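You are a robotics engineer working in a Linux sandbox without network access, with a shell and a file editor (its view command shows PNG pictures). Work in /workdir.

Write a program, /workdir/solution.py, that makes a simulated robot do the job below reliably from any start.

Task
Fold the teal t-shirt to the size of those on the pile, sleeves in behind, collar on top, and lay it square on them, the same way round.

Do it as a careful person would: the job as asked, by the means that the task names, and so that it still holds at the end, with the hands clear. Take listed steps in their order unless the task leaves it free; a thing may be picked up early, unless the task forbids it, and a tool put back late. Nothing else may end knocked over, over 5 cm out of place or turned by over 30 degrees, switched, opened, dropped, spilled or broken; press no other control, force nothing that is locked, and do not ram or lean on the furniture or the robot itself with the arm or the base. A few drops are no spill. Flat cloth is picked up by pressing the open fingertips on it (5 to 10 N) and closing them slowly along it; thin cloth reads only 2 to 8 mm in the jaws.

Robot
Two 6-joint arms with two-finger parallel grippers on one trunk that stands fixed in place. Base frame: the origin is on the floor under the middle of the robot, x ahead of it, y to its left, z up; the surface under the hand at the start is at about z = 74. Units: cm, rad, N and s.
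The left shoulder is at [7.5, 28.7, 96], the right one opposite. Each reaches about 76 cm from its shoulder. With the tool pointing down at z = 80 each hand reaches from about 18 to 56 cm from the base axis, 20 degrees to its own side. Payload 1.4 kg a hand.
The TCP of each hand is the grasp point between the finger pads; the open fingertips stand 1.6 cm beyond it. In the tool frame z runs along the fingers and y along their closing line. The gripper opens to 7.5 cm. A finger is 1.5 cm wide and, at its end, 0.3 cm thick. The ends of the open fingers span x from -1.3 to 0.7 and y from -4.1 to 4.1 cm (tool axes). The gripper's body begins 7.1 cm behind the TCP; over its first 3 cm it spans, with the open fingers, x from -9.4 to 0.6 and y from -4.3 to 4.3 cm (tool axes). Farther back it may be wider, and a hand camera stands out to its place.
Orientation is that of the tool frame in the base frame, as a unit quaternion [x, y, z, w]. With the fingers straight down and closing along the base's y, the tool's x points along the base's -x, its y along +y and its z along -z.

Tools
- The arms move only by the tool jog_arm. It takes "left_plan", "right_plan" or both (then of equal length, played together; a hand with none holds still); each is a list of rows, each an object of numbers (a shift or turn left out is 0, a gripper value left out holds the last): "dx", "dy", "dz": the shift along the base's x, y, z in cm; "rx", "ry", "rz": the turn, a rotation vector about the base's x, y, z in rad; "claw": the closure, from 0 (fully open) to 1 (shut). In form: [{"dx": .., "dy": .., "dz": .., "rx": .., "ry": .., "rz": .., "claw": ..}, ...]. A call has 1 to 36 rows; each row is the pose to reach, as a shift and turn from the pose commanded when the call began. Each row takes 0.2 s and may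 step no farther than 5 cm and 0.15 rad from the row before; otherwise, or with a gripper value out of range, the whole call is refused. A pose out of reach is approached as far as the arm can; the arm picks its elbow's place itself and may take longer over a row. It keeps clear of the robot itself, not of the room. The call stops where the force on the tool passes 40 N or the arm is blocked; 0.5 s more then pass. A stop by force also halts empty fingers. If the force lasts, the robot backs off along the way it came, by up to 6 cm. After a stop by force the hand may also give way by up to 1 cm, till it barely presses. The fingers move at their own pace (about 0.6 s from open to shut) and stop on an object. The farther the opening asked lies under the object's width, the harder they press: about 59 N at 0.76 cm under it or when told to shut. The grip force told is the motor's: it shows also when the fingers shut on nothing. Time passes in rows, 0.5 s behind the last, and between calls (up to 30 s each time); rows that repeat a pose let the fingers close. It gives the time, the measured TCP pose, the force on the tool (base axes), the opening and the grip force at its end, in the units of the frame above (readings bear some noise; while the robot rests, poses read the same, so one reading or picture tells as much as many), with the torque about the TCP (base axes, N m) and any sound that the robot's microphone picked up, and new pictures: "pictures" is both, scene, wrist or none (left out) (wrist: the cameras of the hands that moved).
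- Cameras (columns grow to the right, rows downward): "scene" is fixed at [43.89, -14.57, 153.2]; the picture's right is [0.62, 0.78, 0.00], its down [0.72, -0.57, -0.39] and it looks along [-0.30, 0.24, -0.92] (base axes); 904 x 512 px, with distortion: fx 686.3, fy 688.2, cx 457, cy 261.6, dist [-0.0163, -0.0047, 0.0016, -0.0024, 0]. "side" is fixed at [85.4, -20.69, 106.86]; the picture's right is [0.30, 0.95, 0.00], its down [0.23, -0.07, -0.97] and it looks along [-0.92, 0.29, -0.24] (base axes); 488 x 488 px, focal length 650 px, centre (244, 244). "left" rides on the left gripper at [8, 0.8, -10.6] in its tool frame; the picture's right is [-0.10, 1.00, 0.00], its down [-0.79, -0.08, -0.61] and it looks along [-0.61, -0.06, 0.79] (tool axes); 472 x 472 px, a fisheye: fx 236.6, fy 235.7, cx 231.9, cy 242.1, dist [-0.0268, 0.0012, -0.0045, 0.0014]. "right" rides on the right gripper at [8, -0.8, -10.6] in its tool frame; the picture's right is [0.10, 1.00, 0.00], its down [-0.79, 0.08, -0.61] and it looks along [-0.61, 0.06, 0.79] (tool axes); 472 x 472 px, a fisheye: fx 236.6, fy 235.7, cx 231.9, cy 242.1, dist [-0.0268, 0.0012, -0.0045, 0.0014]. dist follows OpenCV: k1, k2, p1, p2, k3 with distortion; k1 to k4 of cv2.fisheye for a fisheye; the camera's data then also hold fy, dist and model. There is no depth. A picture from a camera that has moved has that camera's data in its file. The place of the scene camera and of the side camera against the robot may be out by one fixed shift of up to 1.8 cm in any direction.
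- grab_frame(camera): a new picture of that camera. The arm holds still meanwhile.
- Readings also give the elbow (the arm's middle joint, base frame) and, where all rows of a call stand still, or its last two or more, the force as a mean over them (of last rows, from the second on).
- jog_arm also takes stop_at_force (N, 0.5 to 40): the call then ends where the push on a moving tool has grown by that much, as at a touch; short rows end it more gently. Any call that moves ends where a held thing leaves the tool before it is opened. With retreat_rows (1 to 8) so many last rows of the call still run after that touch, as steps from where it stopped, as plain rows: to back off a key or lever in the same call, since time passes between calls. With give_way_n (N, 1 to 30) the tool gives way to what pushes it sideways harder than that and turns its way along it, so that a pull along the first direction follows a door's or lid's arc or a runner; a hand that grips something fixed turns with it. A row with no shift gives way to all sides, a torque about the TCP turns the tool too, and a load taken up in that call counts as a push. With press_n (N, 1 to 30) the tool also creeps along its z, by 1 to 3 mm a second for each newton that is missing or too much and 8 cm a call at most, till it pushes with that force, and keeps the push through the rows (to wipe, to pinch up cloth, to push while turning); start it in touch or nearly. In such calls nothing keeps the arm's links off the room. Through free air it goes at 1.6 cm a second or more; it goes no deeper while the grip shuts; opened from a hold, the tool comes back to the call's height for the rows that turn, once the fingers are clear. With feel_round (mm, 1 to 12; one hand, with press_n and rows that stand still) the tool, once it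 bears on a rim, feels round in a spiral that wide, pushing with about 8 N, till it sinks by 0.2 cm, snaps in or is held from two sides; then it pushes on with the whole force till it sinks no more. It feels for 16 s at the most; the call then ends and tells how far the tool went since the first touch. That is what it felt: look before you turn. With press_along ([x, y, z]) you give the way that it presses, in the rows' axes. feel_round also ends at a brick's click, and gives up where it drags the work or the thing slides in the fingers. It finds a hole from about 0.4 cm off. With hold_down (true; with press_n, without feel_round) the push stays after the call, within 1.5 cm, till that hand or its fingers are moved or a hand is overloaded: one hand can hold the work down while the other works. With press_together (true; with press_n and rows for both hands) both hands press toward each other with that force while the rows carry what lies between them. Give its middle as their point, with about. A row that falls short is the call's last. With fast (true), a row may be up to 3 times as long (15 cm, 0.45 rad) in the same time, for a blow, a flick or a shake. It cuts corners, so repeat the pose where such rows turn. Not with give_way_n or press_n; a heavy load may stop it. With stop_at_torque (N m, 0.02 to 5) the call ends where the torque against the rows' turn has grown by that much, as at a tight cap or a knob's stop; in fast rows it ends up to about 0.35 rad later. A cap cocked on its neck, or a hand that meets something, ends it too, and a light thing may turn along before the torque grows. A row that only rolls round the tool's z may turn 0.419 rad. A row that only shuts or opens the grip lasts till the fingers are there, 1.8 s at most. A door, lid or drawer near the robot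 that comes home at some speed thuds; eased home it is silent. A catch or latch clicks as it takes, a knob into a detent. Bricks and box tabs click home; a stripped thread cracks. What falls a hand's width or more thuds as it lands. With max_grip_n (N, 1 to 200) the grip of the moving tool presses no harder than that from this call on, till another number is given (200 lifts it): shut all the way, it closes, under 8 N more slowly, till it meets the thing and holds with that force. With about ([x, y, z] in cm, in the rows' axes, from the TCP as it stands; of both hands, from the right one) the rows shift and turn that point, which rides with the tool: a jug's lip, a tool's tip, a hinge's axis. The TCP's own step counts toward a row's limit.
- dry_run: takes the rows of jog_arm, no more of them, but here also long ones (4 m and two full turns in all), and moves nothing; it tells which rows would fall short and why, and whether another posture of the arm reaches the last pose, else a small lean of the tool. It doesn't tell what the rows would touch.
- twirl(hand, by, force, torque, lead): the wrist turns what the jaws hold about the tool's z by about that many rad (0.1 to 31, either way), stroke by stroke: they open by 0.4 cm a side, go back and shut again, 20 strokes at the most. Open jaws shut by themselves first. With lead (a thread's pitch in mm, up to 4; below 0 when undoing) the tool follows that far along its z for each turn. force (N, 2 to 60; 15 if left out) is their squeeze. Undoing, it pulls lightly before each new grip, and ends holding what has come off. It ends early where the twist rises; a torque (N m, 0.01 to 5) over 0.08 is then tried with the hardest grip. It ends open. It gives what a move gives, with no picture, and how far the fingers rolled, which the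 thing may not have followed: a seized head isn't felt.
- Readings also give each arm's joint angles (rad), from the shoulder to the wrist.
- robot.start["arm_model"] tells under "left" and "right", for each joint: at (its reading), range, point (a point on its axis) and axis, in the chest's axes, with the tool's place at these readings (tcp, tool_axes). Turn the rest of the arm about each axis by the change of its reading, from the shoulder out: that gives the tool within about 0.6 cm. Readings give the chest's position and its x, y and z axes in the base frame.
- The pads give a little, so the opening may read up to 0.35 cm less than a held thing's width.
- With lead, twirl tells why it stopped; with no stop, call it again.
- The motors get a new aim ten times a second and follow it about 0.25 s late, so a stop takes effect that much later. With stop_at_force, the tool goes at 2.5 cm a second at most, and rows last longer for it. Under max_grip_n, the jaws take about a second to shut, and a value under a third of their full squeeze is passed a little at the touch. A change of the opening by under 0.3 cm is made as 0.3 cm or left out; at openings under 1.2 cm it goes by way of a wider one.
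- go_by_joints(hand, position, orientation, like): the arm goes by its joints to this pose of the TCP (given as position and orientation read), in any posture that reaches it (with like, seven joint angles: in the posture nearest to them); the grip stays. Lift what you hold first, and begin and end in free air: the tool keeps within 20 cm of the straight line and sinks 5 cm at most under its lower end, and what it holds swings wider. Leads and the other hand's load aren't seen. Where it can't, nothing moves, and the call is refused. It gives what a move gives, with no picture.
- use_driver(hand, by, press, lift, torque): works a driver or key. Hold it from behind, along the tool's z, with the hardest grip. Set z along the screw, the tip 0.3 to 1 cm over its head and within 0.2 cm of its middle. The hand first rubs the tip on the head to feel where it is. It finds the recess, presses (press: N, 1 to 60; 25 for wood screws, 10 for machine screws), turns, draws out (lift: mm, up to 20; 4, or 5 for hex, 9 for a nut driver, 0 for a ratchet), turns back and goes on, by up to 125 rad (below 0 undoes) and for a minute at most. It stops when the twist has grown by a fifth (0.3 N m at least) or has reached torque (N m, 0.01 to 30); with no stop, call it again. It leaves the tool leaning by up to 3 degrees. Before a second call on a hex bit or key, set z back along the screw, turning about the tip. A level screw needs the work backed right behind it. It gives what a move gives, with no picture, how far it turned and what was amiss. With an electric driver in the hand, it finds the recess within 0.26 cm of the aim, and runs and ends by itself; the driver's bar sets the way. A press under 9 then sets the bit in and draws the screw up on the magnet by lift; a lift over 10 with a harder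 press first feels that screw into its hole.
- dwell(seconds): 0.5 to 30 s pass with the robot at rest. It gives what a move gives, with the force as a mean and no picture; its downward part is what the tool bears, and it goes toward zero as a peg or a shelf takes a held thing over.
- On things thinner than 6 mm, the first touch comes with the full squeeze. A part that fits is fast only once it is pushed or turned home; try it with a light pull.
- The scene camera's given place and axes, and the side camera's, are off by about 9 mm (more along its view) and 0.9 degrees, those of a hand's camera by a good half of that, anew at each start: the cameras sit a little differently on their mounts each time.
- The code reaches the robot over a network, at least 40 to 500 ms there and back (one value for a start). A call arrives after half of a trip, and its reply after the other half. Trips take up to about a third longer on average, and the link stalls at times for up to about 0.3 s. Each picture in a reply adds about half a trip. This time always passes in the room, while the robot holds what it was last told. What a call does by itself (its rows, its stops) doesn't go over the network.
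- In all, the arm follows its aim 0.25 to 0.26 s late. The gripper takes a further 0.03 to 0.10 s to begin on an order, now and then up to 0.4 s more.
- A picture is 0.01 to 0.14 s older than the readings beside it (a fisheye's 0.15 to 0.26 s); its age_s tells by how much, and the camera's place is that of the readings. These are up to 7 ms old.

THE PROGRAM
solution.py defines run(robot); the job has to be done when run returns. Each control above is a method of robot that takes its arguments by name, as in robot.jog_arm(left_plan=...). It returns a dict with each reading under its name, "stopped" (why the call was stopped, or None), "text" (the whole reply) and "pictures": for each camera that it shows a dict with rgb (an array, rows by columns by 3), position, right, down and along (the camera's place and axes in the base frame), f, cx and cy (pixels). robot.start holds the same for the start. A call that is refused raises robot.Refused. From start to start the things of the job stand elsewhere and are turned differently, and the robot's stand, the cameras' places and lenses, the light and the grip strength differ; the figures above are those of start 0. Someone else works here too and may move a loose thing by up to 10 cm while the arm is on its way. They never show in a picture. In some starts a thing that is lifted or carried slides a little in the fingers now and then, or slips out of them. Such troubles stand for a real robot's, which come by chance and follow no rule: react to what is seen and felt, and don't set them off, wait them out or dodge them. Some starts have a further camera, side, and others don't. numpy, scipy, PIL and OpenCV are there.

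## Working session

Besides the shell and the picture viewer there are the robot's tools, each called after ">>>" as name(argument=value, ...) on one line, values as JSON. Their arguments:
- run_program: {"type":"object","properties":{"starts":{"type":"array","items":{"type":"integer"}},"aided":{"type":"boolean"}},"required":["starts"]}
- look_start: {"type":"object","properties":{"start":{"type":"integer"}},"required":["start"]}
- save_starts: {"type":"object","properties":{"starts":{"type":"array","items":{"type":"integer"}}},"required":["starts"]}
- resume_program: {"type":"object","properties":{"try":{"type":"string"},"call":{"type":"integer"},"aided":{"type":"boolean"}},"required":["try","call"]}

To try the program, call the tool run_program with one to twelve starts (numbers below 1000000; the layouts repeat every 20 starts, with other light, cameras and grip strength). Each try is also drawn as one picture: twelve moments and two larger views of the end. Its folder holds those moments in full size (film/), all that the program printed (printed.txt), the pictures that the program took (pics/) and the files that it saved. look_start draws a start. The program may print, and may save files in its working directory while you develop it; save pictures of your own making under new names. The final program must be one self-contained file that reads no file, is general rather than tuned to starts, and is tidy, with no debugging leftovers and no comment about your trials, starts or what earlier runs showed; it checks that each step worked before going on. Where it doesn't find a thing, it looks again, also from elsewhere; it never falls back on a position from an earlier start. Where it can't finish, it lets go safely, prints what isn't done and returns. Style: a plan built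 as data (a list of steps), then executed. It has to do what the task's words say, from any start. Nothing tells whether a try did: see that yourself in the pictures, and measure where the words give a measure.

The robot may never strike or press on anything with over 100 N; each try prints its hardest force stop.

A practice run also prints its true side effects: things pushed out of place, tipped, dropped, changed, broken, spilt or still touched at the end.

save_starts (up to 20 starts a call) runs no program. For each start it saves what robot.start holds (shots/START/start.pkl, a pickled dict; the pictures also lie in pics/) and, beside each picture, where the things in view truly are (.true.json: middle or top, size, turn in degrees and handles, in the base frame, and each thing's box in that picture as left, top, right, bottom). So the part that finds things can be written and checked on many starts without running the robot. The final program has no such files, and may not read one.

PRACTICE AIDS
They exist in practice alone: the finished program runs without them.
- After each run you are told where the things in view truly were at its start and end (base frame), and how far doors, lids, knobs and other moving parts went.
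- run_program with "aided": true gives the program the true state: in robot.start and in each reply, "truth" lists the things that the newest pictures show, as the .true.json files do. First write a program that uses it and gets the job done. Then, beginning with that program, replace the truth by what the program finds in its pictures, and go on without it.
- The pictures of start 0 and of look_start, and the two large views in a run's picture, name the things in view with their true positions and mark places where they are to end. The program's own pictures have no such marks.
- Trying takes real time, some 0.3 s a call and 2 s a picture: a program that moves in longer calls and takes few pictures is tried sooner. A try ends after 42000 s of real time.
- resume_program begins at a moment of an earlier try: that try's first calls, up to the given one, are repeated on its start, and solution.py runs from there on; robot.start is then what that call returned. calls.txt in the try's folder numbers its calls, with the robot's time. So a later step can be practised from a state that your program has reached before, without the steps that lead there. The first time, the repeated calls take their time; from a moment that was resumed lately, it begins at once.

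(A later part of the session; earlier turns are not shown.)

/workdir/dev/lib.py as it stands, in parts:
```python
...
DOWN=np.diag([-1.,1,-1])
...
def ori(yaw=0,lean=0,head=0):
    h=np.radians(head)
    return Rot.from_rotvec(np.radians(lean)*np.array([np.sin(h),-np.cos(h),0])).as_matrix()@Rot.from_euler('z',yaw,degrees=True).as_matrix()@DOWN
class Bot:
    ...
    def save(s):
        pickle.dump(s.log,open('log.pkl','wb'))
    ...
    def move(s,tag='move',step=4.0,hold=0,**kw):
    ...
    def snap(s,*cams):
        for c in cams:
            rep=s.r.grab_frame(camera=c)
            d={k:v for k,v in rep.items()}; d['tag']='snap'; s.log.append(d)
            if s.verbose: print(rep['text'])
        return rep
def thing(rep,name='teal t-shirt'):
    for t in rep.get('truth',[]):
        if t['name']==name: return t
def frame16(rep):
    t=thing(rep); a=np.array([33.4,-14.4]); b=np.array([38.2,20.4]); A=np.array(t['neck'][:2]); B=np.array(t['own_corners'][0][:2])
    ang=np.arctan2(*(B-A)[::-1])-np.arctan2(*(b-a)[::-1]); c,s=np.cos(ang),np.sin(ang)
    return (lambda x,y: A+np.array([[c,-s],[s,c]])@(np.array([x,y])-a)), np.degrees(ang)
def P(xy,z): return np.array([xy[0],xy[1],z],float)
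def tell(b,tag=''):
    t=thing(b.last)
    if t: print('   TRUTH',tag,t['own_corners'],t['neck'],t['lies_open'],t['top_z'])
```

```bash
cd /workdir; cat >> dev/lib.py <<'E'
def o2(yaw,pitch=0,roll=0):
    return Rot.from_euler('ZYX',[yaw,-pitch,roll],degrees=True).as_matrix()@DOWN
def number():
    return int(os.getcwd().split('start')[-1].split('_')[0])
def claw(w): return 1-w/7.5
def pinch_path(g,R,w,z=74.3):
    c0=claw(w)
    return [(P(g,77),R,c0),(P(g,z+0.3),),(P(g,z+0.24),)]+[(P(g,z+0.24-0.06*(i+1)),None,c0+(1-c0)*min(1,(i+1)/4)) for i in range(7)]
def shirt_frame(rep,corner=1):
    t=thing(rep); N=np.array(t['neck'][:2]); C=np.array(t['own_corners'][corner][:2]); d=C-N
    a=np.arctan2(d[1],d[0])+(1 if corner else -1)*np.arcsin(16.5/np.linalg.norm(d))
    u=np.array([np.cos(a),np.sin(a)]); v=np.array([u[1],-u[0]])
    return (lambda s,t: N+s*u+t*v), np.degrees(a)-90
def look(b,x=36,y=0):
    b.move('look',left=((32,36,97),o2(-30),0),right=((x+3,y-2,102),o2(0,8),0),step=5,hold=1,pictures='both'); tell(b)
E
cat > dev/e3.py <<'E'
def run(robot):
    b=Bot(robot); k=(number()//20)%12
    A,H=[(0,0),(1,1),(2,2),(3,0),(4,1),(5,3),(6,0),(7,2),(1,3),(2,0),(8,1),(9,2)][k]
    print('VARIANT',A,H)
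    try:
        T,ang=frame16(robot.start)
        gl=T(37.6,18.0); gr=T(24.8,-16.5); RL=o2(-98+ang); RR=o2(90+ang); wr=5; zr=74.3; D=39.5
        if A==3: gr=T(29.3,-8.3); RR=o2(45+ang); wr=6; zr=76.3; D=29.5
        if A==4: gr=T(24.6,-14.3); D=37
        if A==5: gr=T(25.0,-17.8); RR=o2(20+ang); D=40
        if A==8: gr=T(24.0,-16.5); wr=3.5
        if A==9: gr=T(25.8,-11.5); RR=o2(65+ang); wr=6; zr=76.3; D=33
        b.move('over',left=(P(gl,82),RL,claw(4.5)),right=(P(gr,82),RR,claw(wr)),step=5,hold=1,pictures='wrist')
        b.move('pinch',left=pinch_path(gl,RL,4.5),right=pinch_path(gr,RR,wr,zr),step=3,pictures='wrist')
        xf=27; yl=22; yr=yl-D; x0=xf+27; yw=90 if A!=5 else 30
        zz=3 if A in (3,9) else 0
        b.move('lift',left=[(P(gl,84),None,1),((x0-8,yl,100),ori(-90,25,0),1),((x0,yl,115),ori(-90,50,0),1)],right=[(P(gr,84),None,1),((x0-8,yr,99),ori(yw,25,0),1),((x0,yr,114+zz),ori(yw,50,0),1)],hold=1,step=5,pictures='wrist'); tell(b)
        L=[((x0-2,yl,107),ori(-90,40,0)),((xf+8,yl,92),ori(-90,10,0)),((xf-1,yl,82),ori(-90))]
        R=[((x0-2,yr,104+zz),ori(yw,40,0)),((xf+8,yr,88+zz),ori(yw,10,0)),((xf+1,yr,77.5),ori(yw))]
        Lf=[((xf+2,yl,81),),((xf+4.5,yl,77.5),)]; Rf=[(None,),(None,)]
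        if A in (1,4,5,8):
            R[1]=((xf+14,yr,95),ori(yw,15,0)); R[2]=((xf+10,yr,91),ori(yw,10,0))
            Lf=[((xf+2,yl-2,81),),((xf+4.5,yl-2,77.5),),((xf+4.5,yl,77.5),)]; Rf=[(None,),(None,),((xf+1,yr,77.5),ori(yw))]
        if A==2:
            Lf+=[((xf+4.5,yl-2,77.5),),(None,),((xf+4.5,yl,77.5),)]; Rf+=[((xf+13,yr+2,94),),(None,),((xf+1,yr,77.5),)]
        if A in (3,9):
            R[2]=((xf-1,yr,82),ori(yw)); Rf=[((xf+2,yr,81),),((xf+5,yr,77.5),)]
        if A==6:
            L[2]=((xf-4,yl,79),ori(-90)); R[2]=((xf-2,yr,77.5),ori(yw)); Lf=[(None,)]; Rf=[(None,)]
        b.move('lay',left=L+Lf,right=R+Rf,step=3.5,pictures='wrist'); tell(b)
        pl,pr=b.cmd['left'][0],b.cmd['right'][0]; sg=1 if A in (3,9) else -1; sl=-1 if A==6 else 1
        b.move('release',left=[(pl+[sl*0.7,0,0],None,claw(2)),(pl+[sl*1.4,0,0],None,claw(3.5)),(pl+[sl*3.5,0,0.5],),(pl+[sl*3.5,0,10],)],right=[(pr+[sg*0.7,0,0],None,claw(2)),(pr+[sg*1.4,0,0],None,claw(3.5)),(pr+[sg*3.5,0,0.5],),(pr+[sg*2,0,10],)],step=2)
        look(b)
        if A==7:
            S,a=shirt_frame(b.last); g=np.array(thing(b.last)['own_corners'][3][:2])+[-0.5,0]; R7=o2(90+a)
            b.move('over7',right=(P(g,82),R7,claw(4)),step=5,pictures='wrist')
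            b.move('pinch7',right=pinch_path(g,R7,4,75.0),step=3,pictures='wrist')
            e=S(8,5)
            b.move('pull7',right=[(P(g,84),),(P(e,77.5),),(P(e,77.4),None,claw(2)),(P(e,77.3),None,claw(4)),(P(e,77.2),),(P(e,88),)],step=3)
            look(b)
        S,a=shirt_frame(b.last); tip=np.array(thing(b.last)['own_corners'][2][:2]); u=S(1,0)-S(0,0); v=S(0,1)-S(0,0)
        ts,tt=(tip-S(0,0))@u,(tip-S(0,0))@v; print('tip s,t',ts,tt)
        gl=S(39,16.0); gr=S(ts+1,tt-0.3); RL=o2(-90+a,15); RR=o2(72+a,25)
        b.move('over2',left=(P(gl,82),RL,claw(4.5)),right=(P(gr,82),RR,claw(5)),step=5,hold=1,pictures='wrist')
        b.move('pinch2',left=pinch_path(gl,RL,4.5),right=pinch_path(gr,RR,5),step=3,pictures='wrist')
        if A==6:
            b.move('hang',left=[(P(gl,84),None,1),((44,21,100),ori(-90,25,0)),((30,21,116),ori(-90,45,0))],right=[(P(gr,84),None,1),((44,-9,104),ori(72,30,0)),((30,-9,122),ori(72,58,0))],hold=1,step=5,pictures='wrist'); tell(b)
            b.move('lay2',left=[((40,21,104),ori(-90,30,0)),((56,21,82),ori(-90,15,0)),((53,21,81),o2(-90,15)),((50.5,21,77.5),)],right=[((40,-9,111),ori(72,40,0)),((57,-9,89),ori(72,25,0)),((49,-9,86),o2(72,15)),((42.5,-9,77.5),)],step=3.5,pictures='wrist'); tell(b)
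        else:
            L=[];R=[]; tf=9.4
            for th in (30,60,90,120,150,180):
                c,s=np.cos(np.radians(th)),np.sin(np.radians(th))
                rl=14.0-tf-0.5; rr=tt-2.3-tf-0.5
                L.append((P(S(39,tf+rl*c+0.5),76.8+rl*s+0.7*th/180),None,1)); R.append((P(S(ts+1,tf+rr*c+0.5),76.8+rr*s*0.85+th/180),o2(72+a+18*th/180,25-25*th/180),1))
            b.move('fold2',left=L,right=R,step=3.5,pictures='wrist'); tell(b)
        pl,pr=b.cmd['left'][0],b.cmd['right'][0]
        b.move('release',left=[(pl+[-0.7,0,0],None,claw(2)),(pl+[-1.4,0,0],None,claw(3.5)),(pl+[-3.5,0,0.5],),(pl+[-3.5,0,10],)],right=[(pr+[-0.7,0,0],None,claw(2)),(pr+[-1.4,0,0],None,claw(3.5)),(pr+[-3.5,0,0.5],),(pr+[-2,0,10],)],step=2)
        look(b)
        if A==6: return
        def arc(s0,s1,t,Rs,n=8,hh=0.8):
            m=(s0+s1)/2; r=(s0-s1)/2
            return [(P(S(m+r*np.cos(np.pi*i/n),t),76.8+2.0*i/n+hh*abs(r)*np.sin(np.pi*i/n)),Rs(i/n),1) for i in range(1,n+1)]
        def rel(h,sg):
            p=b.cmd[h][0]; d=np.r_[u,0]*sg
            return [(p+0.7*d,None,claw(2)),(p+1.4*d,None,claw(3.5)),(p+3.5*d+[0,0,0.5],),(p+3.5*d+[0,0,10],)]
        if H==0:
            g=S(40.3,0); R0=o2(a-10)
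            b.move('over3',left=(P(g,82),R0,claw(6)),right=((32,-38,97),o2(0)),step=5,pictures='wrist')
            b.move('pinch3',left=pinch_path(g,R0,6),step=3,pictures='wrist')
            b.move('fold3',left=arc(37.5,7,0,lambda f:o2(a-10,20*f)),step=4,pictures='both'); b.move('release',left=rel('left',-1),step=2)
        if H==1:
            g=S(1.5,0); R0=o2(a+5)
            b.move('over3',right=(P(g,82),R0,claw(6)),step=5,pictures='wrist')
            b.move('pinch3',right=pinch_path(g,R0,6),step=3,pictures='wrist')
            b.move('fold3',right=arc(4,39,0,lambda f:ori(a+5,35*f,50)),step=4,pictures='both'); b.move('release',right=rel('right',1),step=2)
        if H==2:
            gl=S(40.3,-6.3); gr=S(39,7); RL=o2(a-20); RR=o2(a+50,38)
            b.move('over3',left=(P(gl,82),RL,claw(5)),right=(P(gr,82),RR,claw(6)),step=5,pictures='wrist')
            b.move('pinch3',left=pinch_path(gl,RL,5),right=pinch_path(gr,RR,6),step=3,pictures='wrist')
            b.move('fold3',left=arc(38,6.5,-6.3,lambda f:ori(a-20,15*f,-60)),right=arc(38,6.5,7,lambda f:o2(a+50,38-10*f)),step=4,pictures='both'); b.move('release',left=rel('left',-1),right=rel('right',-1),step=2)
        if H==3:
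            gl=S(1.5,-6.8); gr=S(1.5,7); RL=o2(a-35,18); RR=o2(a+15,5)
            b.move('over3',left=(P(gl,82),RL,claw(5.5)),right=(P(gr,82),RR,claw(5.5)),step=5,pictures='wrist')
            b.move('pinch3',left=pinch_path(gl,RL,5.5),right=pinch_path(gr,RR,5.5),step=3,pictures='wrist')
            b.move('fold3',left=arc(4,39,-6.8,lambda f:ori(a-35,18-3*f,-35-40*f)),right=arc(4,39,7,lambda f:ori(a+15,5+35*f,45)),step=4,pictures='both'); b.move('release',left=rel('left',1),right=rel('right',1),step=2)
        look(b); b.snap('side')
    finally:
        b.save()
E
cat dev/lib.py dev/e3.py > solution.py; python3 -m py_compile solution.py
```

```text
(no output)
```

>>> run_program(starts=[18,38,58,78,98,118,138,158,178,198,218,238], aided=true)

```text
start 18: the program ran to its end; ended at 72 s after 17 calls; force stops 0; side effects: none; picture: runs/005_start18/film.png
truly, at the start (base frame, cm): teal t-shirt middle [46.9, 3.5, 75.2], its own corners (two of the hem, then the upper outer ends) [[50.9, 21.6, 75.1], [47.0, 18.0, 74.2], [60.2, 10.7, 74.8], [50.2, -5.7, 74.6]], the middle of its top edge [51.6, -13.6, 74.2], 47% lying open; folded yellow t-shirt middle [41.9, -34.5, 77.1], turned -84.0 degrees; folded white t-shirt middle [41.9, -33.8, 75.0], turned -86.0 degrees
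truly, at the end (base frame, cm): teal t-shirt middle [33.8, -3.5, 75.4], its own corners (two of the hem, then the upper outer ends) [[27.6, 8.8, 74.2], [31.0, -9.8, 75.4], [28.5, -8.5, 76.4], [37.1, -7.6, 74.5]], the middle of its top edge [33.8, -18.1, 74.2], 32% lying open; folded yellow t-shirt middle [41.9, -34.5, 77.1], turned -84.0 degrees; folded white t-shirt middle [41.9, -33.8, 75.0], turned -86.0 degrees
49036544766287
[over2] t=30.5 real=700 stop=None
    l p=[52.96, 16.43, 81.67] err=[0.51, -0.82, -0.33] F=[-4.8, 1.5, 0.1] w=4.49 g=0.1
    r p=[56.05, -14.17, 80.75] err=[-2.12, -2.09, -1.25] F=[-6.0, -1.2, 0.2] w=4.99 g=0.1
[pinch2] t=39.9 real=939 stop=None
    l p=[52.72, 16.36, 75.78] err=[0.27, -0.89, 1.66] F=[0.0, -1.2, 8.5] w=0.29 g=19.1
    r p=[57.65, -13.37, 75.88] err=[-0.52, -1.29, 1.76] F=[-3.8, -1.4, 9.4] w=0.26 g=8.2
[fold2] t=43.5 real=1040 stop=None
    l p=[42.38, 17.29, 76.65] err=[0.11, -0.64, -0.85] F=[3.5, -0.3, 0.4] w=0.29 g=18.5
    r p=[31.19, -11.96, 76.9] err=[-1.53, -1.57, -0.9] F=[0.2, 1.0, 2.7] w=0.26 g=7.8
   TRUTH  [[34.8, 21.9, 75.1], [43.7, 19.4, 75.9], [32.1, -12.6, 75.0], [39.0, -9.7, 74.5]] [36.8, -20.7, 74.2] 0.48 77.6
[release] t=46.3 real=1127 stop=None
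    l p=[39.38, 17.16, 85.58] err=[0.61, -0.77, -1.92] F=[0.4, -0.2, -1.8] w=3.51 g=0.1
    r p=[29.22, -12.33, 84.99] err=[-1.5, -1.94, -2.81] F=[-0.4, -0.4, -1.8] w=3.45 g=0.0
[look] t=49.5 real=1150 stop=None
    l p=[32.31, 34.45, 95.13] err=[0.31, -1.55, -1.87] F=[0.2, -0.8, -2.0] w=7.51 g=0.1
    r p=[37.25, -3.37, 100.69] err=[-1.75, -1.37, -1.31] F=[-5.0, -3.3, -3.1] w=7.51 g=0.0
   TRUTH  [[33.4, 21.4, 75.1], [37.9, 20.4, 76.1], [30.0, -12.3, 76.5], [37.8, -10.1, 74.5]] [35.5, -20.9, 74.2] 0.5 77.0
[over3] t=52.3 real=1158 stop=None
    l p=[35.7, 19.01, 81.61] err=[-0.87, -0.6, -0.39] F=[-3.1, 1.0, 0.4] w=6.0 g=0.1
    r p=[30.38, -39.77, 95.68] err=[-1.62, -1.77, -1.32] F=[1.1, -1.1, 1.9] w=7.51 g=0.0
[pinch3] t=61.7 real=1410 stop=None
    l p=[36.65, 17.72, 75.68] err=[0.08, -1.89, 1.56] F=[-1.8, 0.5, 14.0] w=0.64 g=17.0
    r p=[30.39, -39.95, 95.59] err=[-1.61, -1.95, -1.41] F=[0.5, 0.8, 1.6] w=7.51 g=0.1
[fold3] t=66.0 real=1547 stop=None
    l p=[34.44, -14.59, 79.86] err=[0.08, -0.97, 1.06] F=[0.6, 0.3, 0.9] w=0.46 g=51.3
    r p=[30.38, -39.94, 95.56] err=[-1.62, -1.94, -1.44] F=[-0.6, -0.2, 1.1] w=7.51 g=0.1
[release] t=68.1 real=1594 stop=None
    l p=[34.92, -18.62, 80.9] err=[0.79, -1.51, -7.9] F=[-1.0, 2.3, 1.9] w=3.48 g=0.0
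    r p=[30.37, -39.94, 95.55] err=[-1.63, -1.94, -1.45] F=[-0.2, -1.2, 0.6] w=7.51 g=0.0
[look] t=71.4 real=1647 stop=None
    l p=[31.72, 35.34, 86.91] err=[-0.28, -0.66, -10.09] F=[-0.8, -0.6, -0.9] w=7.45 g=0.1
    r p=[37.44, -3.43, 100.56] err=[-1.56, -1.43, -1.44] F=[-3.9, -3.7, -3.4] w=7.51 g=0.0
   TRUTH  [[27.6, 8.8, 74.2], [31.0, -9.8, 75.4], [28.5, -8.5, 76.4], [37.1, -7.6, 74.5]] [33.8, -18.1, 74.2] 0.32 79.6

start 38: the program ran to its end; ended at 74 s after 17 calls; force stops 0; side effects: none; picture: runs/005_start38/film.png
truly, at the start (base frame, cm): teal t-shirt middle [46.9, 3.5, 75.2], its own corners (two of the hem, then the upper outer ends) [[50.9, 21.6, 75.1], [47.0, 18.0, 74.2], [60.2, 10.7, 74.8], [50.2, -5.7, 74.6]], the middle of its top edge [51.6, -13.6, 74.2], 47% lying open; folded yellow t-shirt middle [41.9, -34.5, 77.1], turned -84.0 degrees; folded white t-shirt middle [41.9, -33.8, 75.0], turned -86.0 degrees
truly, at the end (base frame, cm): teal t-shirt middle [34.9, 7.0, 75.6], its own corners (two of the hem, then the upper outer ends) [[28.8, 22.9, 74.2], [38.3, 19.3, 75.9], [33.1, 5.1, 75.6], [37.6, 5.0, 75.4]], the middle of its top edge [37.9, 15.5, 75.4], 30% lying open; folded yellow t-shirt middle [41.9, -34.5, 77.1], turned -84.0 degrees; folded white t-shirt middle [41.9, -33.8, 75.0], turned -86.0 degrees
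26381157 24.191298618443007
[over2] t=36.6 real=887 stop=None
    l p=[51.43, 17.14, 81.78] err=[0.25, -0.66, -0.22] F=[-3.8, 2.1, -0.4] w=4.48 g=0.2
    r p=[56.81, -13.5, 80.7] err=[-1.9, -2.2, -1.3] F=[-4.1, -1.2, 0.3] w=4.92 g=0.1
[pinch2] t=45.8 real=1049 stop=None
    l p=[51.91, 16.87, 75.77] err=[0.73, -0.93, 1.65] F=[-1.8, 1.1, 7.8] w=0.41 g=18.4
    r p=[57.86, -12.8, 75.9] err=[-0.85, -1.5, 1.78] F=[-4.1, -1.5, 9.8] w=0.18 g=51.6
[fold2] t=49.5 real=1166 stop=None
    l p=[41.34, 17.12, 76.67] err=[0.36, -0.81, -0.83] F=[1.3, 0.8, 0.2] w=0.41 g=18.1
    r p=[30.98, -12.66, 76.7] err=[-1.75, -1.68, -1.1] F=[-0.2, 0.0, 2.2] w=0.15 g=51.6
   TRUTH  [[30.1, 22.8, 75.0], [41.4, 18.6, 75.0], [32.6, -14.2, 74.9], [38.7, -10.5, 75.0]] [36.9, -20.9, 74.2] 0.5 78.8
[release] t=52.4 real=1266 stop=None
    l p=[37.6, 17.12, 85.47] err=[0.12, -0.81, -2.03] F=[-0.1, 0.6, -2.0] w=3.51 g=0.0
    r p=[28.87, -13.07, 84.82] err=[-1.86, -2.09, -2.98] F=[-0.1, 0.1, -1.5] w=3.48 g=0.0
[look] t=56.0 real=1294 stop=None
    l p=[32.3, 34.43, 95.22] err=[0.3, -1.57, -1.78] F=[1.4, 0.0, -1.7] w=7.47 g=0.0
    r p=[37.09, -3.43, 100.65] err=[-1.91, -1.43, -1.35] F=[-2.2, -1.9, -1.5] w=7.47 g=0.1
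   TRUTH  [[28.3, 22.2, 74.9], [37.5, 18.9, 75.9], [31.5, -13.8, 76.1], [37.6, -10.7, 74.9]] [35.7, -21.0, 74.2] 0.5 78.0
[over3] t=58.4 real=1300 stop=None
    l p=[32.33, 34.41, 95.27] err=[0.33, -1.59, -1.73] F=[-0.4, 0.6, -0.8] w=7.47 g=0.1
    r p=[32.51, -21.79, 80.94] err=[-2.21, -2.29, -1.06] F=[0.2, -0.3, 1.4] w=5.96 g=0.0
[pinch3] t=64.0 real=1391 stop=None
    l p=[32.36, 34.47, 95.34] err=[0.36, -1.53, -1.66] F=[0.2, -1.0, -1.5] w=7.47 g=0.1
    r p=[32.32, -20.37, 75.43] err=[-2.4, -0.87, 1.31] F=[-3.3, 0.4, 23.9] w=0.18 g=51.7
[fold3] t=68.4 real=1501 stop=None
    l p=[32.38, 34.49, 95.38] err=[0.38, -1.51, -1.62] F=[0.8, -0.3, -1.1] w=7.47 g=0.0
    r p=[33.43, 15.52, 77.69] err=[-1.75, -2.48, -1.11] F=[-0.4, -0.5, 0.3] w=0.18 g=52.1
[release] t=71.2 real=1567 stop=None
    l p=[32.38, 34.5, 95.39] err=[0.38, -1.5, -1.61] F=[0.8, 0.1, -0.9] w=7.47 g=0.0
    r p=[33.67, 19.48, 84.94] err=[-1.55, -2.02, -3.86] F=[0.0, -1.1, -1.8] w=3.48 g=0.0
[look] t=73.4 real=1575 stop=None
    l p=[32.39, 34.51, 95.41] err=[0.39, -1.49, -1.59] F=[1.7, 0.9, -0.6] w=7.47 g=0.1
    r p=[37.75, -3.38, 99.91] err=[-1.25, -1.38, -2.09] F=[-2.7, -2.1, -1.9] w=7.47 g=0.0
   TRUTH  [[28.8, 22.9, 74.2], [38.3, 19.3, 75.9], [33.1, 5.1, 75.6], [37.6, 5.0, 75.4]] [37.9, 15.5, 75.4] 0.3 79.2

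start 58: the program ran to its end; ended at 62 s after 17 calls; force stops 0; side effects: none; picture: runs/005_start58/film.png
truly, at the start (base frame, cm): teal t-shirt middle [46.9, 3.5, 75.2], its own corners (two of the hem, then the upper outer ends) [[50.9, 21.6, 75.1], [47.0, 18.0, 74.2], [60.2, 10.7, 74.8], [50.2, -5.7, 74.6]], the middle of its top edge [51.6, -13.6, 74.2], 47% lying open; folded yellow t-shirt middle [41.9, -34.5, 77.1], turned -84.0 degrees; folded white t-shirt middle [41.9, -33.8, 75.0], turned -86.0 degrees
truly, at the end (base frame, cm): teal t-shirt middle [34.0, -1.0, 74.8], its own corners (two of the hem, then the upper outer ends) [[29.8, 21.9, 77.1], [37.4, 20.8, 75.2], [31.4, -11.6, 75.6], [37.1, -9.7, 74.5]], the middle of its top edge [35.6, -20.4, 74.2], 49% lying open
, -0.09] F=[-4.8, 0.1, -0.5] w=4.52 g=0.1
    r p=[55.02, -12.55, 80.88] err=[-2.19, -2.15, -1.12] F=[-5.8, -1.0, -0.5] w=4.99 g=0.1
[pinch2] t=44.9 real=1135 stop=None
    l p=[51.6, 18.07, 75.74] err=[0.43, -0.79, 1.62] F=[0.8, 1.3, 9.6] w=0.29 g=7.9
    r p=[56.53, -11.72, 75.91] err=[-0.68, -1.32, 1.79] F=[-6.0, -0.4, 10.1] w=0.43 g=16.1
[fold2] t=48.2 real=1240 stop=None
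    l p=[41.07, 18.22, 76.69] err=[0.1, -0.79, -0.81] F=[2.2, -0.2, 0.5] w=0.26 g=6.7
    r p=[32.74, -11.12, 76.92] err=[-1.33, -1.06, -0.88] F=[0.4, 1.1, 3.2] w=0.43 g=16.2
   TRUTH  [[31.3, 22.2, 77.1], [41.6, 20.1, 76.2], [33.1, -11.7, 74.7], [39.0, -9.3, 74.6]] [37.9, -20.1, 74.2] 0.48 78.2
[release] t=50.6 real=1304 stop=None
    l p=[37.84, 18.06, 85.56] err=[0.37, -0.95, -1.94] F=[0.7, 0.7, -1.4] w=3.48 g=0.1
    r p=[30.51, -11.79, 84.9] err=[-1.56, -1.73, -2.9] F=[0.1, 0.0, -1.0] w=3.48 g=0.0
[look] t=53.8 real=1315 stop=None
    l p=[32.31, 34.47, 95.07] err=[0.31, -1.53, -1.93] F=[-0.2, -0.3, -2.7] w=7.48 g=0.1
    r p=[37.21, -3.37, 100.71] err=[-1.79, -1.37, -1.29] F=[-4.8, -4.4, -4.2] w=7.48 g=0.1
   TRUTH  [[29.8, 21.9, 77.1], [37.4, 20.8, 75.2], [31.4, -11.6, 75.6], [37.1, -9.7, 74.5]] [35.6, -20.4, 74.2] 0.49 78.0
[over3] t=55.7 real=1321 stop=stopped in row 7 (left hand): the arm was blocked (arm near the other arm); the commanded pose is now the measured one
    l p=[29.72, 25.98, 87.43] err=[0.83, 5.49, 5.43] F=[-0.1, 0.2, -1.6] w=5.31 g=0.0
    r p=[38.08, 7.53, 87.7] err=[-4.09, -11.46, 5.7] F=[1.4, 1.7, -1.2] w=6.38 g=0.1
[pinch3] t=56.9 real=1327 stop=None
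    l p=[29.74, 24.09, 84.82] err=[0.85, 3.6, 10.7] F=[0.6, 0.6, 1.4] w=5.02 g=0.1
    r p=[39.39, 11.34, 85.46] err=[-2.78, -7.65, 11.34] F=[-2.6, -2.5, 0.5] w=6.09 g=0.0
[fold3] t=58.3 real=1332 stop=None
    l p=[29.82, 23.84, 84.78] err=[1.42, 37.15, 5.98] F=[0.0, 1.1, 0.6] w=0.0 g=39.8
    r p=[39.8, 11.54, 86.49] err=[-1.89, 25.04, 7.69] F=[-1.4, -2.0, -1.0] w=0.0 g=39.2
[release] t=60.0 real=1336 stop=None
    l p=[29.56, 20.34, 86.47] err=[1.22, 37.15, -2.33] F=[-0.5, 0.9, -1.0] w=3.51 g=0.0
    r p=[39.62, 7.81, 87.4] err=[-2.02, 24.81, -1.4] F=[1.8, 3.9, 0.1] w=3.51 g=0.0
[look] t=61.6 real=1341 stop=None
    l p=[30.93, 39.02, 89.82] err=[-1.07, 3.02, -7.18] F=[-1.2, -0.7, 0.1] w=4.99 g=0.1
    r p=[39.09, 13.25, 93.86] err=[0.09, 15.25, -8.14] F=[-0.8, -2.3, 1.0] w=4.93 g=0.0
   TRUTH  [[29.8, 21.9, 77.1], [37.4, 20.8, 75.2], [31.4, -11.6, 75.6], [37.1, -9.7, 74.5]] [35.6, -20.4, 74.2] 0.49 78.0

start 78: the program ran to its end; ended at 77 s after 17 calls; force stops 0; side effects: none; picture: runs/005_start78/film.png
truly, at the start (base frame, cm): teal t-shirt middle [46.9, 3.5, 75.2], its own corners (two of the hem, then the upper outer ends) [[50.9, 21.6, 75.1], [47.0, 18.0, 74.2], [60.2, 10.7, 74.8], [50.2, -5.7, 74.6]], the middle of its top edge [51.7, -13.6, 74.2], 47% lying open; folded yellow t-shirt middle [41.9, -34.5, 77.1], turned -84.0 degrees; folded white t-shirt middle [41.9, -33.8, 75.0], turned -86.0 degrees
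truly, at the end (base frame, cm): teal t-shirt middle [41.4, 1.0, 75.3], its own corners (two of the hem, then the upper outer ends) [[38.0, -1.9, 76.1], [34.3, 11.5, 75.8], [48.3, -2.9, 74.1], [38.9, -3.1, 74.6]], the middle of its top edge [43.1, -14.3, 74.2], 41% lying open; folded yellow t-shirt middle [41.9, -34.5, 77.1], turned -84.0 degrees; folded white t-shirt middle [41.9, -33.8, 75.0], turned -86.0 degrees

tip s,t 11.959360945281473 10.167776835694035
[over2] t=37.2 real=882 stop=None
    l p=[47.28, 24.78, 82.5] err=[-0.89, 0.62, 0.5] F=[-4.0, 0.6, 0.2] w=4.5 g=0.1
    r p=[46.77, -3.01, 80.75] err=[-1.51, -0.41, -1.25] F=[-5.3, -2.8, 0.1] w=4.9 g=0.1
[pinch2] t=46.8 real=1126 stop=None
    l p=[48.01, 24.51, 75.7] err=[-0.16, 0.35, 1.58] F=[-0.1, 0.8, 7.9] w=0.32 g=22.2
    r p=[49.39, -1.53, 76.19] err=[1.11, 1.07, 2.07] F=[-1.3, -1.0, 10.0] w=0.5 g=51.7
[fold2] t=49.6 real=1221 stop=None
    l p=[37.96, 22.08, 77.78] err=[-0.29, 0.3, 0.28] F=[1.0, -0.3, 1.4] w=0.32 g=22.1
    r p=[51.05, -0.46, 78.24] err=[0.77, 1.66, 0.44] F=[-1.5, -0.5, 4.7] w=0.47 g=52.1
   TRUTH  [[33.8, 21.7, 76.0], [38.2, 21.3, 77.1], [50.4, -3.1, 74.6], [41.5, -6.2, 74.7]] [47.3, -16.4, 74.2] 0.55 78.4
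[release] t=52.8 real=1299 stop=None
    l p=[34.9, 21.85, 86.48] err=[0.15, 0.07, -1.02] F=[-0.2, 1.7, -1.5] w=3.53 g=0.0
    r p=[48.53, -1.16, 87.16] err=[0.25, 0.96, -0.64] F=[-4.3, -2.9, 0.1] w=3.53 g=0.1
[look] t=56.7 real=1311 stop=None
    l p=[32.14, 35.54, 96.61] err=[0.14, -0.46, -0.39] F=[-1.8, -0.5, -1.9] w=7.49 g=0.0
    r p=[38.3, -1.94, 98.99] err=[-0.7, 0.06, -3.01] F=[3.5, 2.1, 1.1] w=7.49 g=0.0
   TRUTH  [[33.1, 21.5, 75.4], [38.5, 21.0, 76.0], [48.1, -3.8, 74.1], [41.4, -6.2, 75.1]] [46.6, -16.5, 74.2] 0.54 77.4
[over3] t=59.9 real=1320 stop=None
    l p=[32.03, 21.69, 82.87] err=[-0.28, 0.0, 0.87] F=[0.0, -0.8, 1.8] w=6.01 g=0.1
    r p=[30.81, -38.11, 95.24] err=[-1.19, -0.11, -1.76] F=[0.8, -0.8, 2.0] w=7.49 g=0.0
[pinch3] t=65.1 real=1408 stop=None
    l p=[32.12, 20.83, 75.78] err=[-0.19, -0.86, 1.66] F=[-1.8, 0.4, 11.7] w=0.32 g=51.8
    r p=[30.77, -38.21, 95.2] err=[-1.23, -0.21, -1.8] F=[0.8, 0.0, 1.7] w=7.49 g=0.0
[fold3] t=69.7 real=1527 stop=None
    l p=[40.01, -10.39, 80.41] err=[-0.06, 0.3, 1.61] F=[-0.4, 0.9, 1.5] w=0.32 g=51.7
    r p=[30.75, -38.21, 95.17] err=[-1.25, -0.21, -1.83] F=[1.2, -0.3, 1.1] w=7.49 g=0.1
[release] t=71.9 real=1566 stop=None
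    l p=[41.31, -13.8, 80.29] err=[0.43, 0.3, -8.51] F=[-1.9, 2.2, 0.2] w=3.46 g=0.0
    r p=[30.74, -38.2, 95.16] err=[-1.26, -0.2, -1.84] F=[1.4, -0.1, 0.9] w=7.49 g=0.1
[look] t=75.4 real=1612 stop=None
    l p=[31.8, 36.79, 86.51] err=[-0.2, 0.79, -10.49] F=[0.7, -0.5, -0.7] w=7.45 g=0.1
    r p=[37.96, -1.97, 100.11] err=[-1.04, 0.03, -1.89] F=[-4.0, -3.5, -2.4] w=7.49 g=0.0
   TRUTH  [[38.0, -1.9, 76.1], [34.3, 11.5, 75.8], [48.3, -2.9, 74.1], [38.9, -3.1, 74.6]] [43.1, -14.3, 74.2] 0.41 80.7

start 98: the program ran to its end; ended at 62 s after 17 calls; force stops 0; side effects: none; picture: runs/005_start98/film.png
truly, at the start (base frame, cm): teal t-shirt middle [46.9, 3.5, 75.2], its own corners (two of the hem, then the upper outer ends) [[50.9, 21.6, 75.1], [47.0, 18.0, 74.2], [60.2, 10.7, 74.8], [50.2, -5.7, 74.6]], the middle of its top edge [51.6, -13.6, 74.2], 47% lying open; folded yellow t-shirt middle [41.9, -34.5, 77.1], turned -84.0 degrees; folded white t-shirt middle [41.9, -33.8, 75.0], turned -86.0 degrees
truly, at the end (base frame, cm): teal t-shirt middle [35.1, 7.8, 75.6], its own corners (two of the hem, then the upper outer ends) [[27.6, 23.7, 74.2], [37.7, 20.1, 75.7], [31.4, 4.0, 75.1], [38.8, 3.5, 75.3]], the middle of its top edge [37.1, 16.6, 75.2], 29% lying open; folded yellow t-shirt middle [41.9, -34.5, 77.1], turned -84.0 degrees; folded white t-shirt middle [41.9, -33.8, 75.0], turned -86.0 degrees
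535 24.8524850343702
[over2] t=27.2 real=657 stop=None
    l p=[50.68, 17.64, 81.91] err=[-0.1, -0.57, -0.09] F=[-5.1, 1.4, 0.1] w=4.48 g=0.0
    r p=[57.24, -13.16, 80.97] err=[-1.58, -1.87, -1.03] F=[-6.6, -0.6, 0.1] w=4.97 g=0.1
[pinch2] t=36.3 real=899 stop=None
    l p=[51.39, 17.29, 75.79] err=[0.61, -0.92, 1.67] F=[-1.3, 0.8, 9.1] w=0.41 g=17.8
    r p=[58.06, -12.53, 75.89] err=[-0.76, -1.24, 1.77] F=[-4.6, -0.5, 8.0] w=0.29 g=8.9
[fold2] t=39.9 real=1000 stop=None
    l p=[40.8, 17.66, 76.77] err=[0.22, -0.73, -0.73] F=[2.1, -0.2, 0.3] w=0.41 g=17.7
    r p=[30.06, -12.21, 76.65] err=[-1.46, -1.39, -1.15] F=[0.4, 0.5, 2.5] w=0.27 g=6.9
   TRUTH  [[27.3, 23.3, 74.2], [40.8, 18.4, 75.0], [31.4, -12.7, 74.8], [39.3, -9.2, 74.5]] [36.5, -20.5, 74.2] 0.5 77.3
[release] t=42.6 real=1080 stop=None
    l p=[37.54, 17.35, 85.58] err=[0.46, -1.04, -1.92] F=[0.1, 0.0, -2.1] w=3.49 g=0.1
    r p=[27.97, -12.44, 84.87] err=[-1.55, -1.62, -2.93] F=[-0.3, 0.8, -2.1] w=3.44 g=0.2
[look] t=46.0 real=1094 stop=None
    l p=[32.42, 34.41, 95.19] err=[0.42, -1.59, -1.81] F=[0.4, -0.5, -1.7] w=7.48 g=0.1
    r p=[37.19, -3.38, 100.65] err=[-1.81, -1.38, -1.35] F=[-5.7, -4.1, -3.0] w=7.5 g=0.0
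   TRUTH  [[26.8, 22.6, 74.2], [37.4, 19.3, 76.2], [30.7, -12.0, 76.2], [38.9, -9.3, 74.5]] [35.7, -20.5, 74.2] 0.49 77.0
[over3] t=48.7 real=1102 stop=None
    l p=[32.38, 34.44, 95.24] err=[0.38, -1.56, -1.76] F=[-0.2, -0.4, -1.1] w=7.48 g=0.1
    r p=[32.72, -20.69, 80.54] err=[-1.41, -1.69, -1.46] F=[0.3, 0.6, 1.2] w=5.92 g=0.1
[pinch3] t=52.3 real=1177 stop=None
    l p=[32.39, 34.45, 95.28] err=[0.39, -1.55, -1.72] F=[-0.1, -0.2, -1.3] w=7.48 g=0.1
    r p=[31.8, -19.24, 75.47] err=[-2.33, -0.24, 1.35] F=[-2.3, 0.4, 23.1] w=0.2 g=43.2
[fold3] t=56.5 real=1302 stop=None
    l p=[32.42, 34.47, 95.33] err=[0.42, -1.53, -1.67] F=[1.0, -0.1, -2.3] w=7.48 g=0.2
    r p=[33.19, 16.42, 77.95] err=[-1.59, -2.07, -0.85] F=[0.7, -0.5, 1.7] w=0.18 g=42.5
[release] t=59.2 real=1371 stop=None
    l p=[32.45, 34.5, 95.34] err=[0.45, -1.5, -1.66] F=[0.3, -0.2, -1.5] w=7.48 g=0.0
    r p=[33.4, 20.24, 85.03] err=[-1.44, -1.75, -3.77] F=[-0.4, -1.1, -1.4] w=3.49 g=0.0
[look] t=61.3 real=1379 stop=None
    l p=[32.47, 34.51, 95.36] err=[0.47, -1.49, -1.64] F=[0.4, -0.2, -1.3] w=7.48 g=0.1
    r p=[37.61, -3.32, 99.44] err=[-1.39, -1.32, -2.56] F=[-1.4, -0.9, -1.9] w=7.5 g=0.1
   TRUTH  [[27.6, 23.7, 74.2], [37.7, 20.1, 75.7], [31.4, 4.0, 75.1], [38.8, 3.5, 75.3]] [37.1, 16.6, 75.2] 0.29 79.2

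start 118: the program ran to its end; ended at 61 s after 17 calls; force stops 0; side effects: none; picture: runs/005_start118/film.png
truly, at the start (base frame, cm): teal t-shirt middle [46.9, 3.5, 75.2], its own corners (two of the hem, then the upper outer ends) [[50.9, 21.6, 75.1], [47.0, 18.0, 74.2], [60.2, 10.7, 74.8], [50.2, -5.7, 74.6]], the middle of its top edge [51.6, -13.6, 74.2], 47% lying open; folded yellow t-shirt middle [41.9, -34.5, 77.1], turned -84.0 degrees; folded white t-shirt middle [41.9, -33.8, 75.0], turned -86.0 degrees
truly, at the end (base frame, cm): teal t-shirt middle [46.4, 13.7, 75.2], its own corners (two of the hem, then the upper outer ends) [[32.5, 23.3, 75.6], [51.7, 29.6, 75.3], [65.9, 7.4, 74.1], [51.2, 7.0, 74.5]], the middle of its top edge [43.1, 1.0, 74.2], 50% lying open
tip s,t -0.4637868019852043 23.676674213290774
[over2] t=32.6 real=769 stop=None
    l p=[37.23, 38.58, 90.98] err=[-9.91, -4.38, 8.98] F=[-2.5, -1.5, -1.2] w=6.2 g=0.1
    r p=[46.9, -0.07, 93.12] err=[-18.42, -8.34, 11.12] F=[-0.1, 0.5, 0.2] w=6.4 g=0.0
[pinch2] t=37.4 real=781 stop=None
    l p=[38.5, 38.89, 83.95] err=[-8.64, -4.07, 9.83] F=[-1.1, 0.0, 1.7] w=0.0 g=40.6
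    r p=[46.19, -0.59, 84.03] err=[-19.13, -8.86, 9.91] F=[3.6, 3.2, 0.1] w=0.0 g=39.0
[fold2] t=41.7 real=795 stop=None
    l p=[28.22, 36.4, 86.48] err=[-9.16, -3.61, 8.98] F=[1.2, 1.6, 0.2] w=0.0 g=39.9
    r p=[22.77, -7.66, 89.37] err=[-18.67, -8.72, 11.57] F=[1.2, 0.5, 1.7] w=0.0 g=40.3
   TRUTH  [[32.5, 23.3, 75.6], [51.7, 29.6, 75.3], [65.9, 7.4, 74.1], [51.2, 7.0, 74.5]] [43.1, 1.0, 74.2] 0.5 79.0
[release] t=45.0 real=803 stop=None
    l p=[25.53, 36.0, 95.53] err=[-8.35, -4.01, 8.03] F=[1.0, -0.7, -1.4] w=3.48 g=0.1
    r p=[20.66, -6.88, 97.31] err=[-18.78, -7.94, 9.51] F=[-0.6, 0.3, -2.0] w=3.44 g=0.1
[look] t=47.1 real=812 stop=None
    l p=[24.66, 35.03, 97.69] err=[-7.34, -0.97, 0.69] F=[-1.3, -0.2, -2.7] w=4.38 g=0.1
    r p=[20.8, -8.0, 99.65] err=[-18.2, -6.0, -2.35] F=[-0.8, -0.1, -2.0] w=4.4 g=0.0
   TRUTH  [[32.5, 23.3, 75.6], [51.7, 29.6, 75.3], [65.9, 7.4, 74.1], [51.2, 7.0, 74.5]] [43.1, 1.0, 74.2] 0.5 79.0
[over3] t=50.4 real=823 stop=None
    l p=[26.61, 16.38, 91.2] err=[-9.55, 15.91, 9.2] F=[-0.3, 0.9, 1.0] w=6.16 g=0.0
    r p=[26.37, -4.29, 90.31] err=[-23.0, -8.75, 8.31] F=[-1.0, 0.1, 1.0] w=6.16 g=0.1
[pinch3] t=52.7 real=830 stop=None
    l p=[26.73, 16.26, 90.66] err=[-9.43, 15.79, 16.54] F=[0.6, 0.5, 1.1] w=5.48 g=0.0
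    r p=[26.44, -4.23, 88.86] err=[-22.93, -8.69, 14.74] F=[-1.7, 0.0, 1.1] w=5.46 g=0.0
[fold3] t=55.5 real=840 stop=None
    l p=[24.54, 26.45, 103.62] err=[-0.78, -9.92, 24.82] F=[0.2, -1.3, -2.0] w=0.0 g=40.2
    r p=[23.95, 4.29, 101.94] err=[-14.58, -36.07, 23.14] F=[-1.4, -3.9, -2.2] w=0.0 g=36.8
[release] t=57.6 real=845 stop=None
    l p=[23.88, 27.76, 103.86] err=[-0.43, -11.96, 15.06] F=[1.1, -1.6, -0.3] w=3.52 g=0.0
    r p=[23.79, 4.52, 101.68] err=[-13.73, -39.19, 12.88] F=[-1.6, -4.1, -2.9] w=3.46 g=0.0
[look] t=59.4 real=853 stop=None
    l p=[23.85, 27.77, 104.07] err=[-8.15, -8.23, 7.07] F=[-1.2, 0.7, -2.8] w=3.92 g=0.1
    r p=[24.35, 1.62, 101.46] err=[-14.65, 3.62, -0.54] F=[0.8, 2.8, 1.0] w=3.86 g=0.0
   TRUTH  [[32.5, 23.3, 75.6], [51.7, 29.6, 75.3], [65.9, 7.4, 74.1], [51.2, 7.0, 74.5]] [43.1, 1.0, 74.2] 0.5 79.0

start 138: the program ran to its end; ended at 60 s after 12 calls; force stops 0; side effects: none; picture: runs/005_start138/film.png
truly, at the start (base frame, cm): teal t-shirt middle [46.9, 3.5, 75.2], its own corners (two of the hem, then the upper outer ends) [[50.9, 21.6, 75.1], [47.0, 18.0, 74.2], [60.2, 10.7, 74.8], [50.2, -5.7, 74.6]], the middle of its top edge [51.6, -13.6, 74.2], 47% lying open; folded yellow t-shirt middle [41.9, -34.5, 77.1], turned -84.0 degrees; folded white t-shirt middle [41.9, -33.8, 75.0], turned -86.0 degrees
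truly, at the end (base frame, cm): teal t-shirt middle [35.4, 17.7, 75.3], its own corners (two of the hem, then the upper outer ends) [[39.3, 28.7, 74.2], [48.1, 23.4, 75.5], [29.9, 21.2, 74.1], [24.0, 10.4, 65.0]], the middle of its top edge [39.2, 6.7, 74.2], 33% lying open; folded yellow t-shirt middle [41.9, -34.5, 77.1], turned -84.0 degrees; folded white t-shirt middle [41.9, -33.8, 75.0], turned -86.0 degrees
53, 0.7] F=[1.4, -0.2, 1.9] w=0.3 g=52.1
   TRUTH  [[24.6, 23.6, 78.7], [51.3, 21.2, 74.5], [58.0, -12.0, 74.6], [33.8, -8.6, 74.6]] [32.5, -19.0, 74.2] 0.79 80.0
[release] t=31.2 real=950 stop=stopped in row 4 (left hand): the arm was blocked (arm near the robot's body); the commanded pose is now the measured one
    l p=[21.03, 22.46, 78.81] err=[1.53, 0.46, -10.19] F=[-1.7, -0.1, 0.0] w=3.48 g=0.0
    r p=[23.08, -18.12, 77.46] err=[0.08, -0.62, -10.04] F=[-1.6, -0.5, -0.5] w=3.48 g=0.1
[look] t=34.1 real=975 stop=None
    l p=[32.11, 34.58, 95.38] err=[0.11, -1.42, -1.62] F=[-2.9, -0.8, -1.5] w=7.22 g=0.1
    r p=[38.19, -2.26, 100.21] err=[-0.81, -0.26, -1.79] F=[-4.7, -3.8, -3.0] w=7.22 g=0.1
   TRUTH  [[24.7, 22.8, 68.4], [50.8, 21.3, 74.6], [58.1, -12.0, 74.5], [33.2, -7.7, 75.6]] [32.7, -19.3, 74.2] 0.82 75.8
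tip s,t 8.286766711835334 25.095407895940113
[over2] t=37.1 real=984 stop=None
    l p=[49.27, 18.37, 81.02] err=[-0.94, -0.68, -0.98] F=[-3.4, 0.9, -0.1] w=4.48 g=0.1
    r p=[56.78, -12.56, 80.5] err=[-1.06, -1.57, -1.5] F=[-5.6, -1.6, 0.3] w=5.0 g=0.0
[pinch2] t=45.9 real=1185 stop=None
    l p=[50.25, 17.91, 75.72] err=[0.04, -1.14, 1.6] F=[-2.3, 1.5, 12.0] w=0.3 g=23.8
    r p=[58.51, -11.46, 75.86] err=[0.67, -0.47, 1.74] F=[0.2, -1.2, 11.4] w=0.0 g=40.0
[hang] t=49.4 real=1280 stop=None
    l p=[29.98, 18.98, 113.65] err=[-0.02, -2.02, -2.35] F=[1.3, 1.0, -1.7] w=0.3 g=23.3
    r p=[29.22, -9.49, 118.66] err=[-0.78, -0.49, -3.34] F=[1.1, -0.5, -2.2] w=0.0 g=39.9
   TRUTH  [[31.4, 28.0, 83.8], [31.3, 21.3, 113.8], [25.7, 18.5, 81.5], [26.8, 6.8, 75.2]] [39.3, 7.2, 74.2] 0.2 114.4
[lay2] t=54.5 real=1390 stop=None
    l p=[50.26, 19.95, 76.51] err=[-0.24, -1.05, -0.99] F=[2.7, -0.6, 0.2] w=0.3 g=23.3
    r p=[41.82, -11.54, 75.86] err=[-0.68, -2.54, -1.64] F=[3.3, -2.1, 7.6] w=0.0 g=40.0
   TRUTH  [[39.5, 28.4, 74.2], [51.6, 22.5, 75.6], [30.1, 21.2, 74.1], [24.0, 10.6, 65.0]] [39.3, 6.7, 74.2] 0.34 79.7
[release] t=57.1 real=1440 stop=None
    l p=[46.95, 20.24, 84.36] err=[-0.05, -0.76, -3.14] F=[1.1, 0.6, -1.0] w=3.48 g=0.1
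    r p=[39.68, -10.39, 83.7] err=[-0.82, -1.39, -3.8] F=[0.0, 0.3, -1.3] w=3.51 g=0.1
[look] t=60.1 real=1455 stop=None
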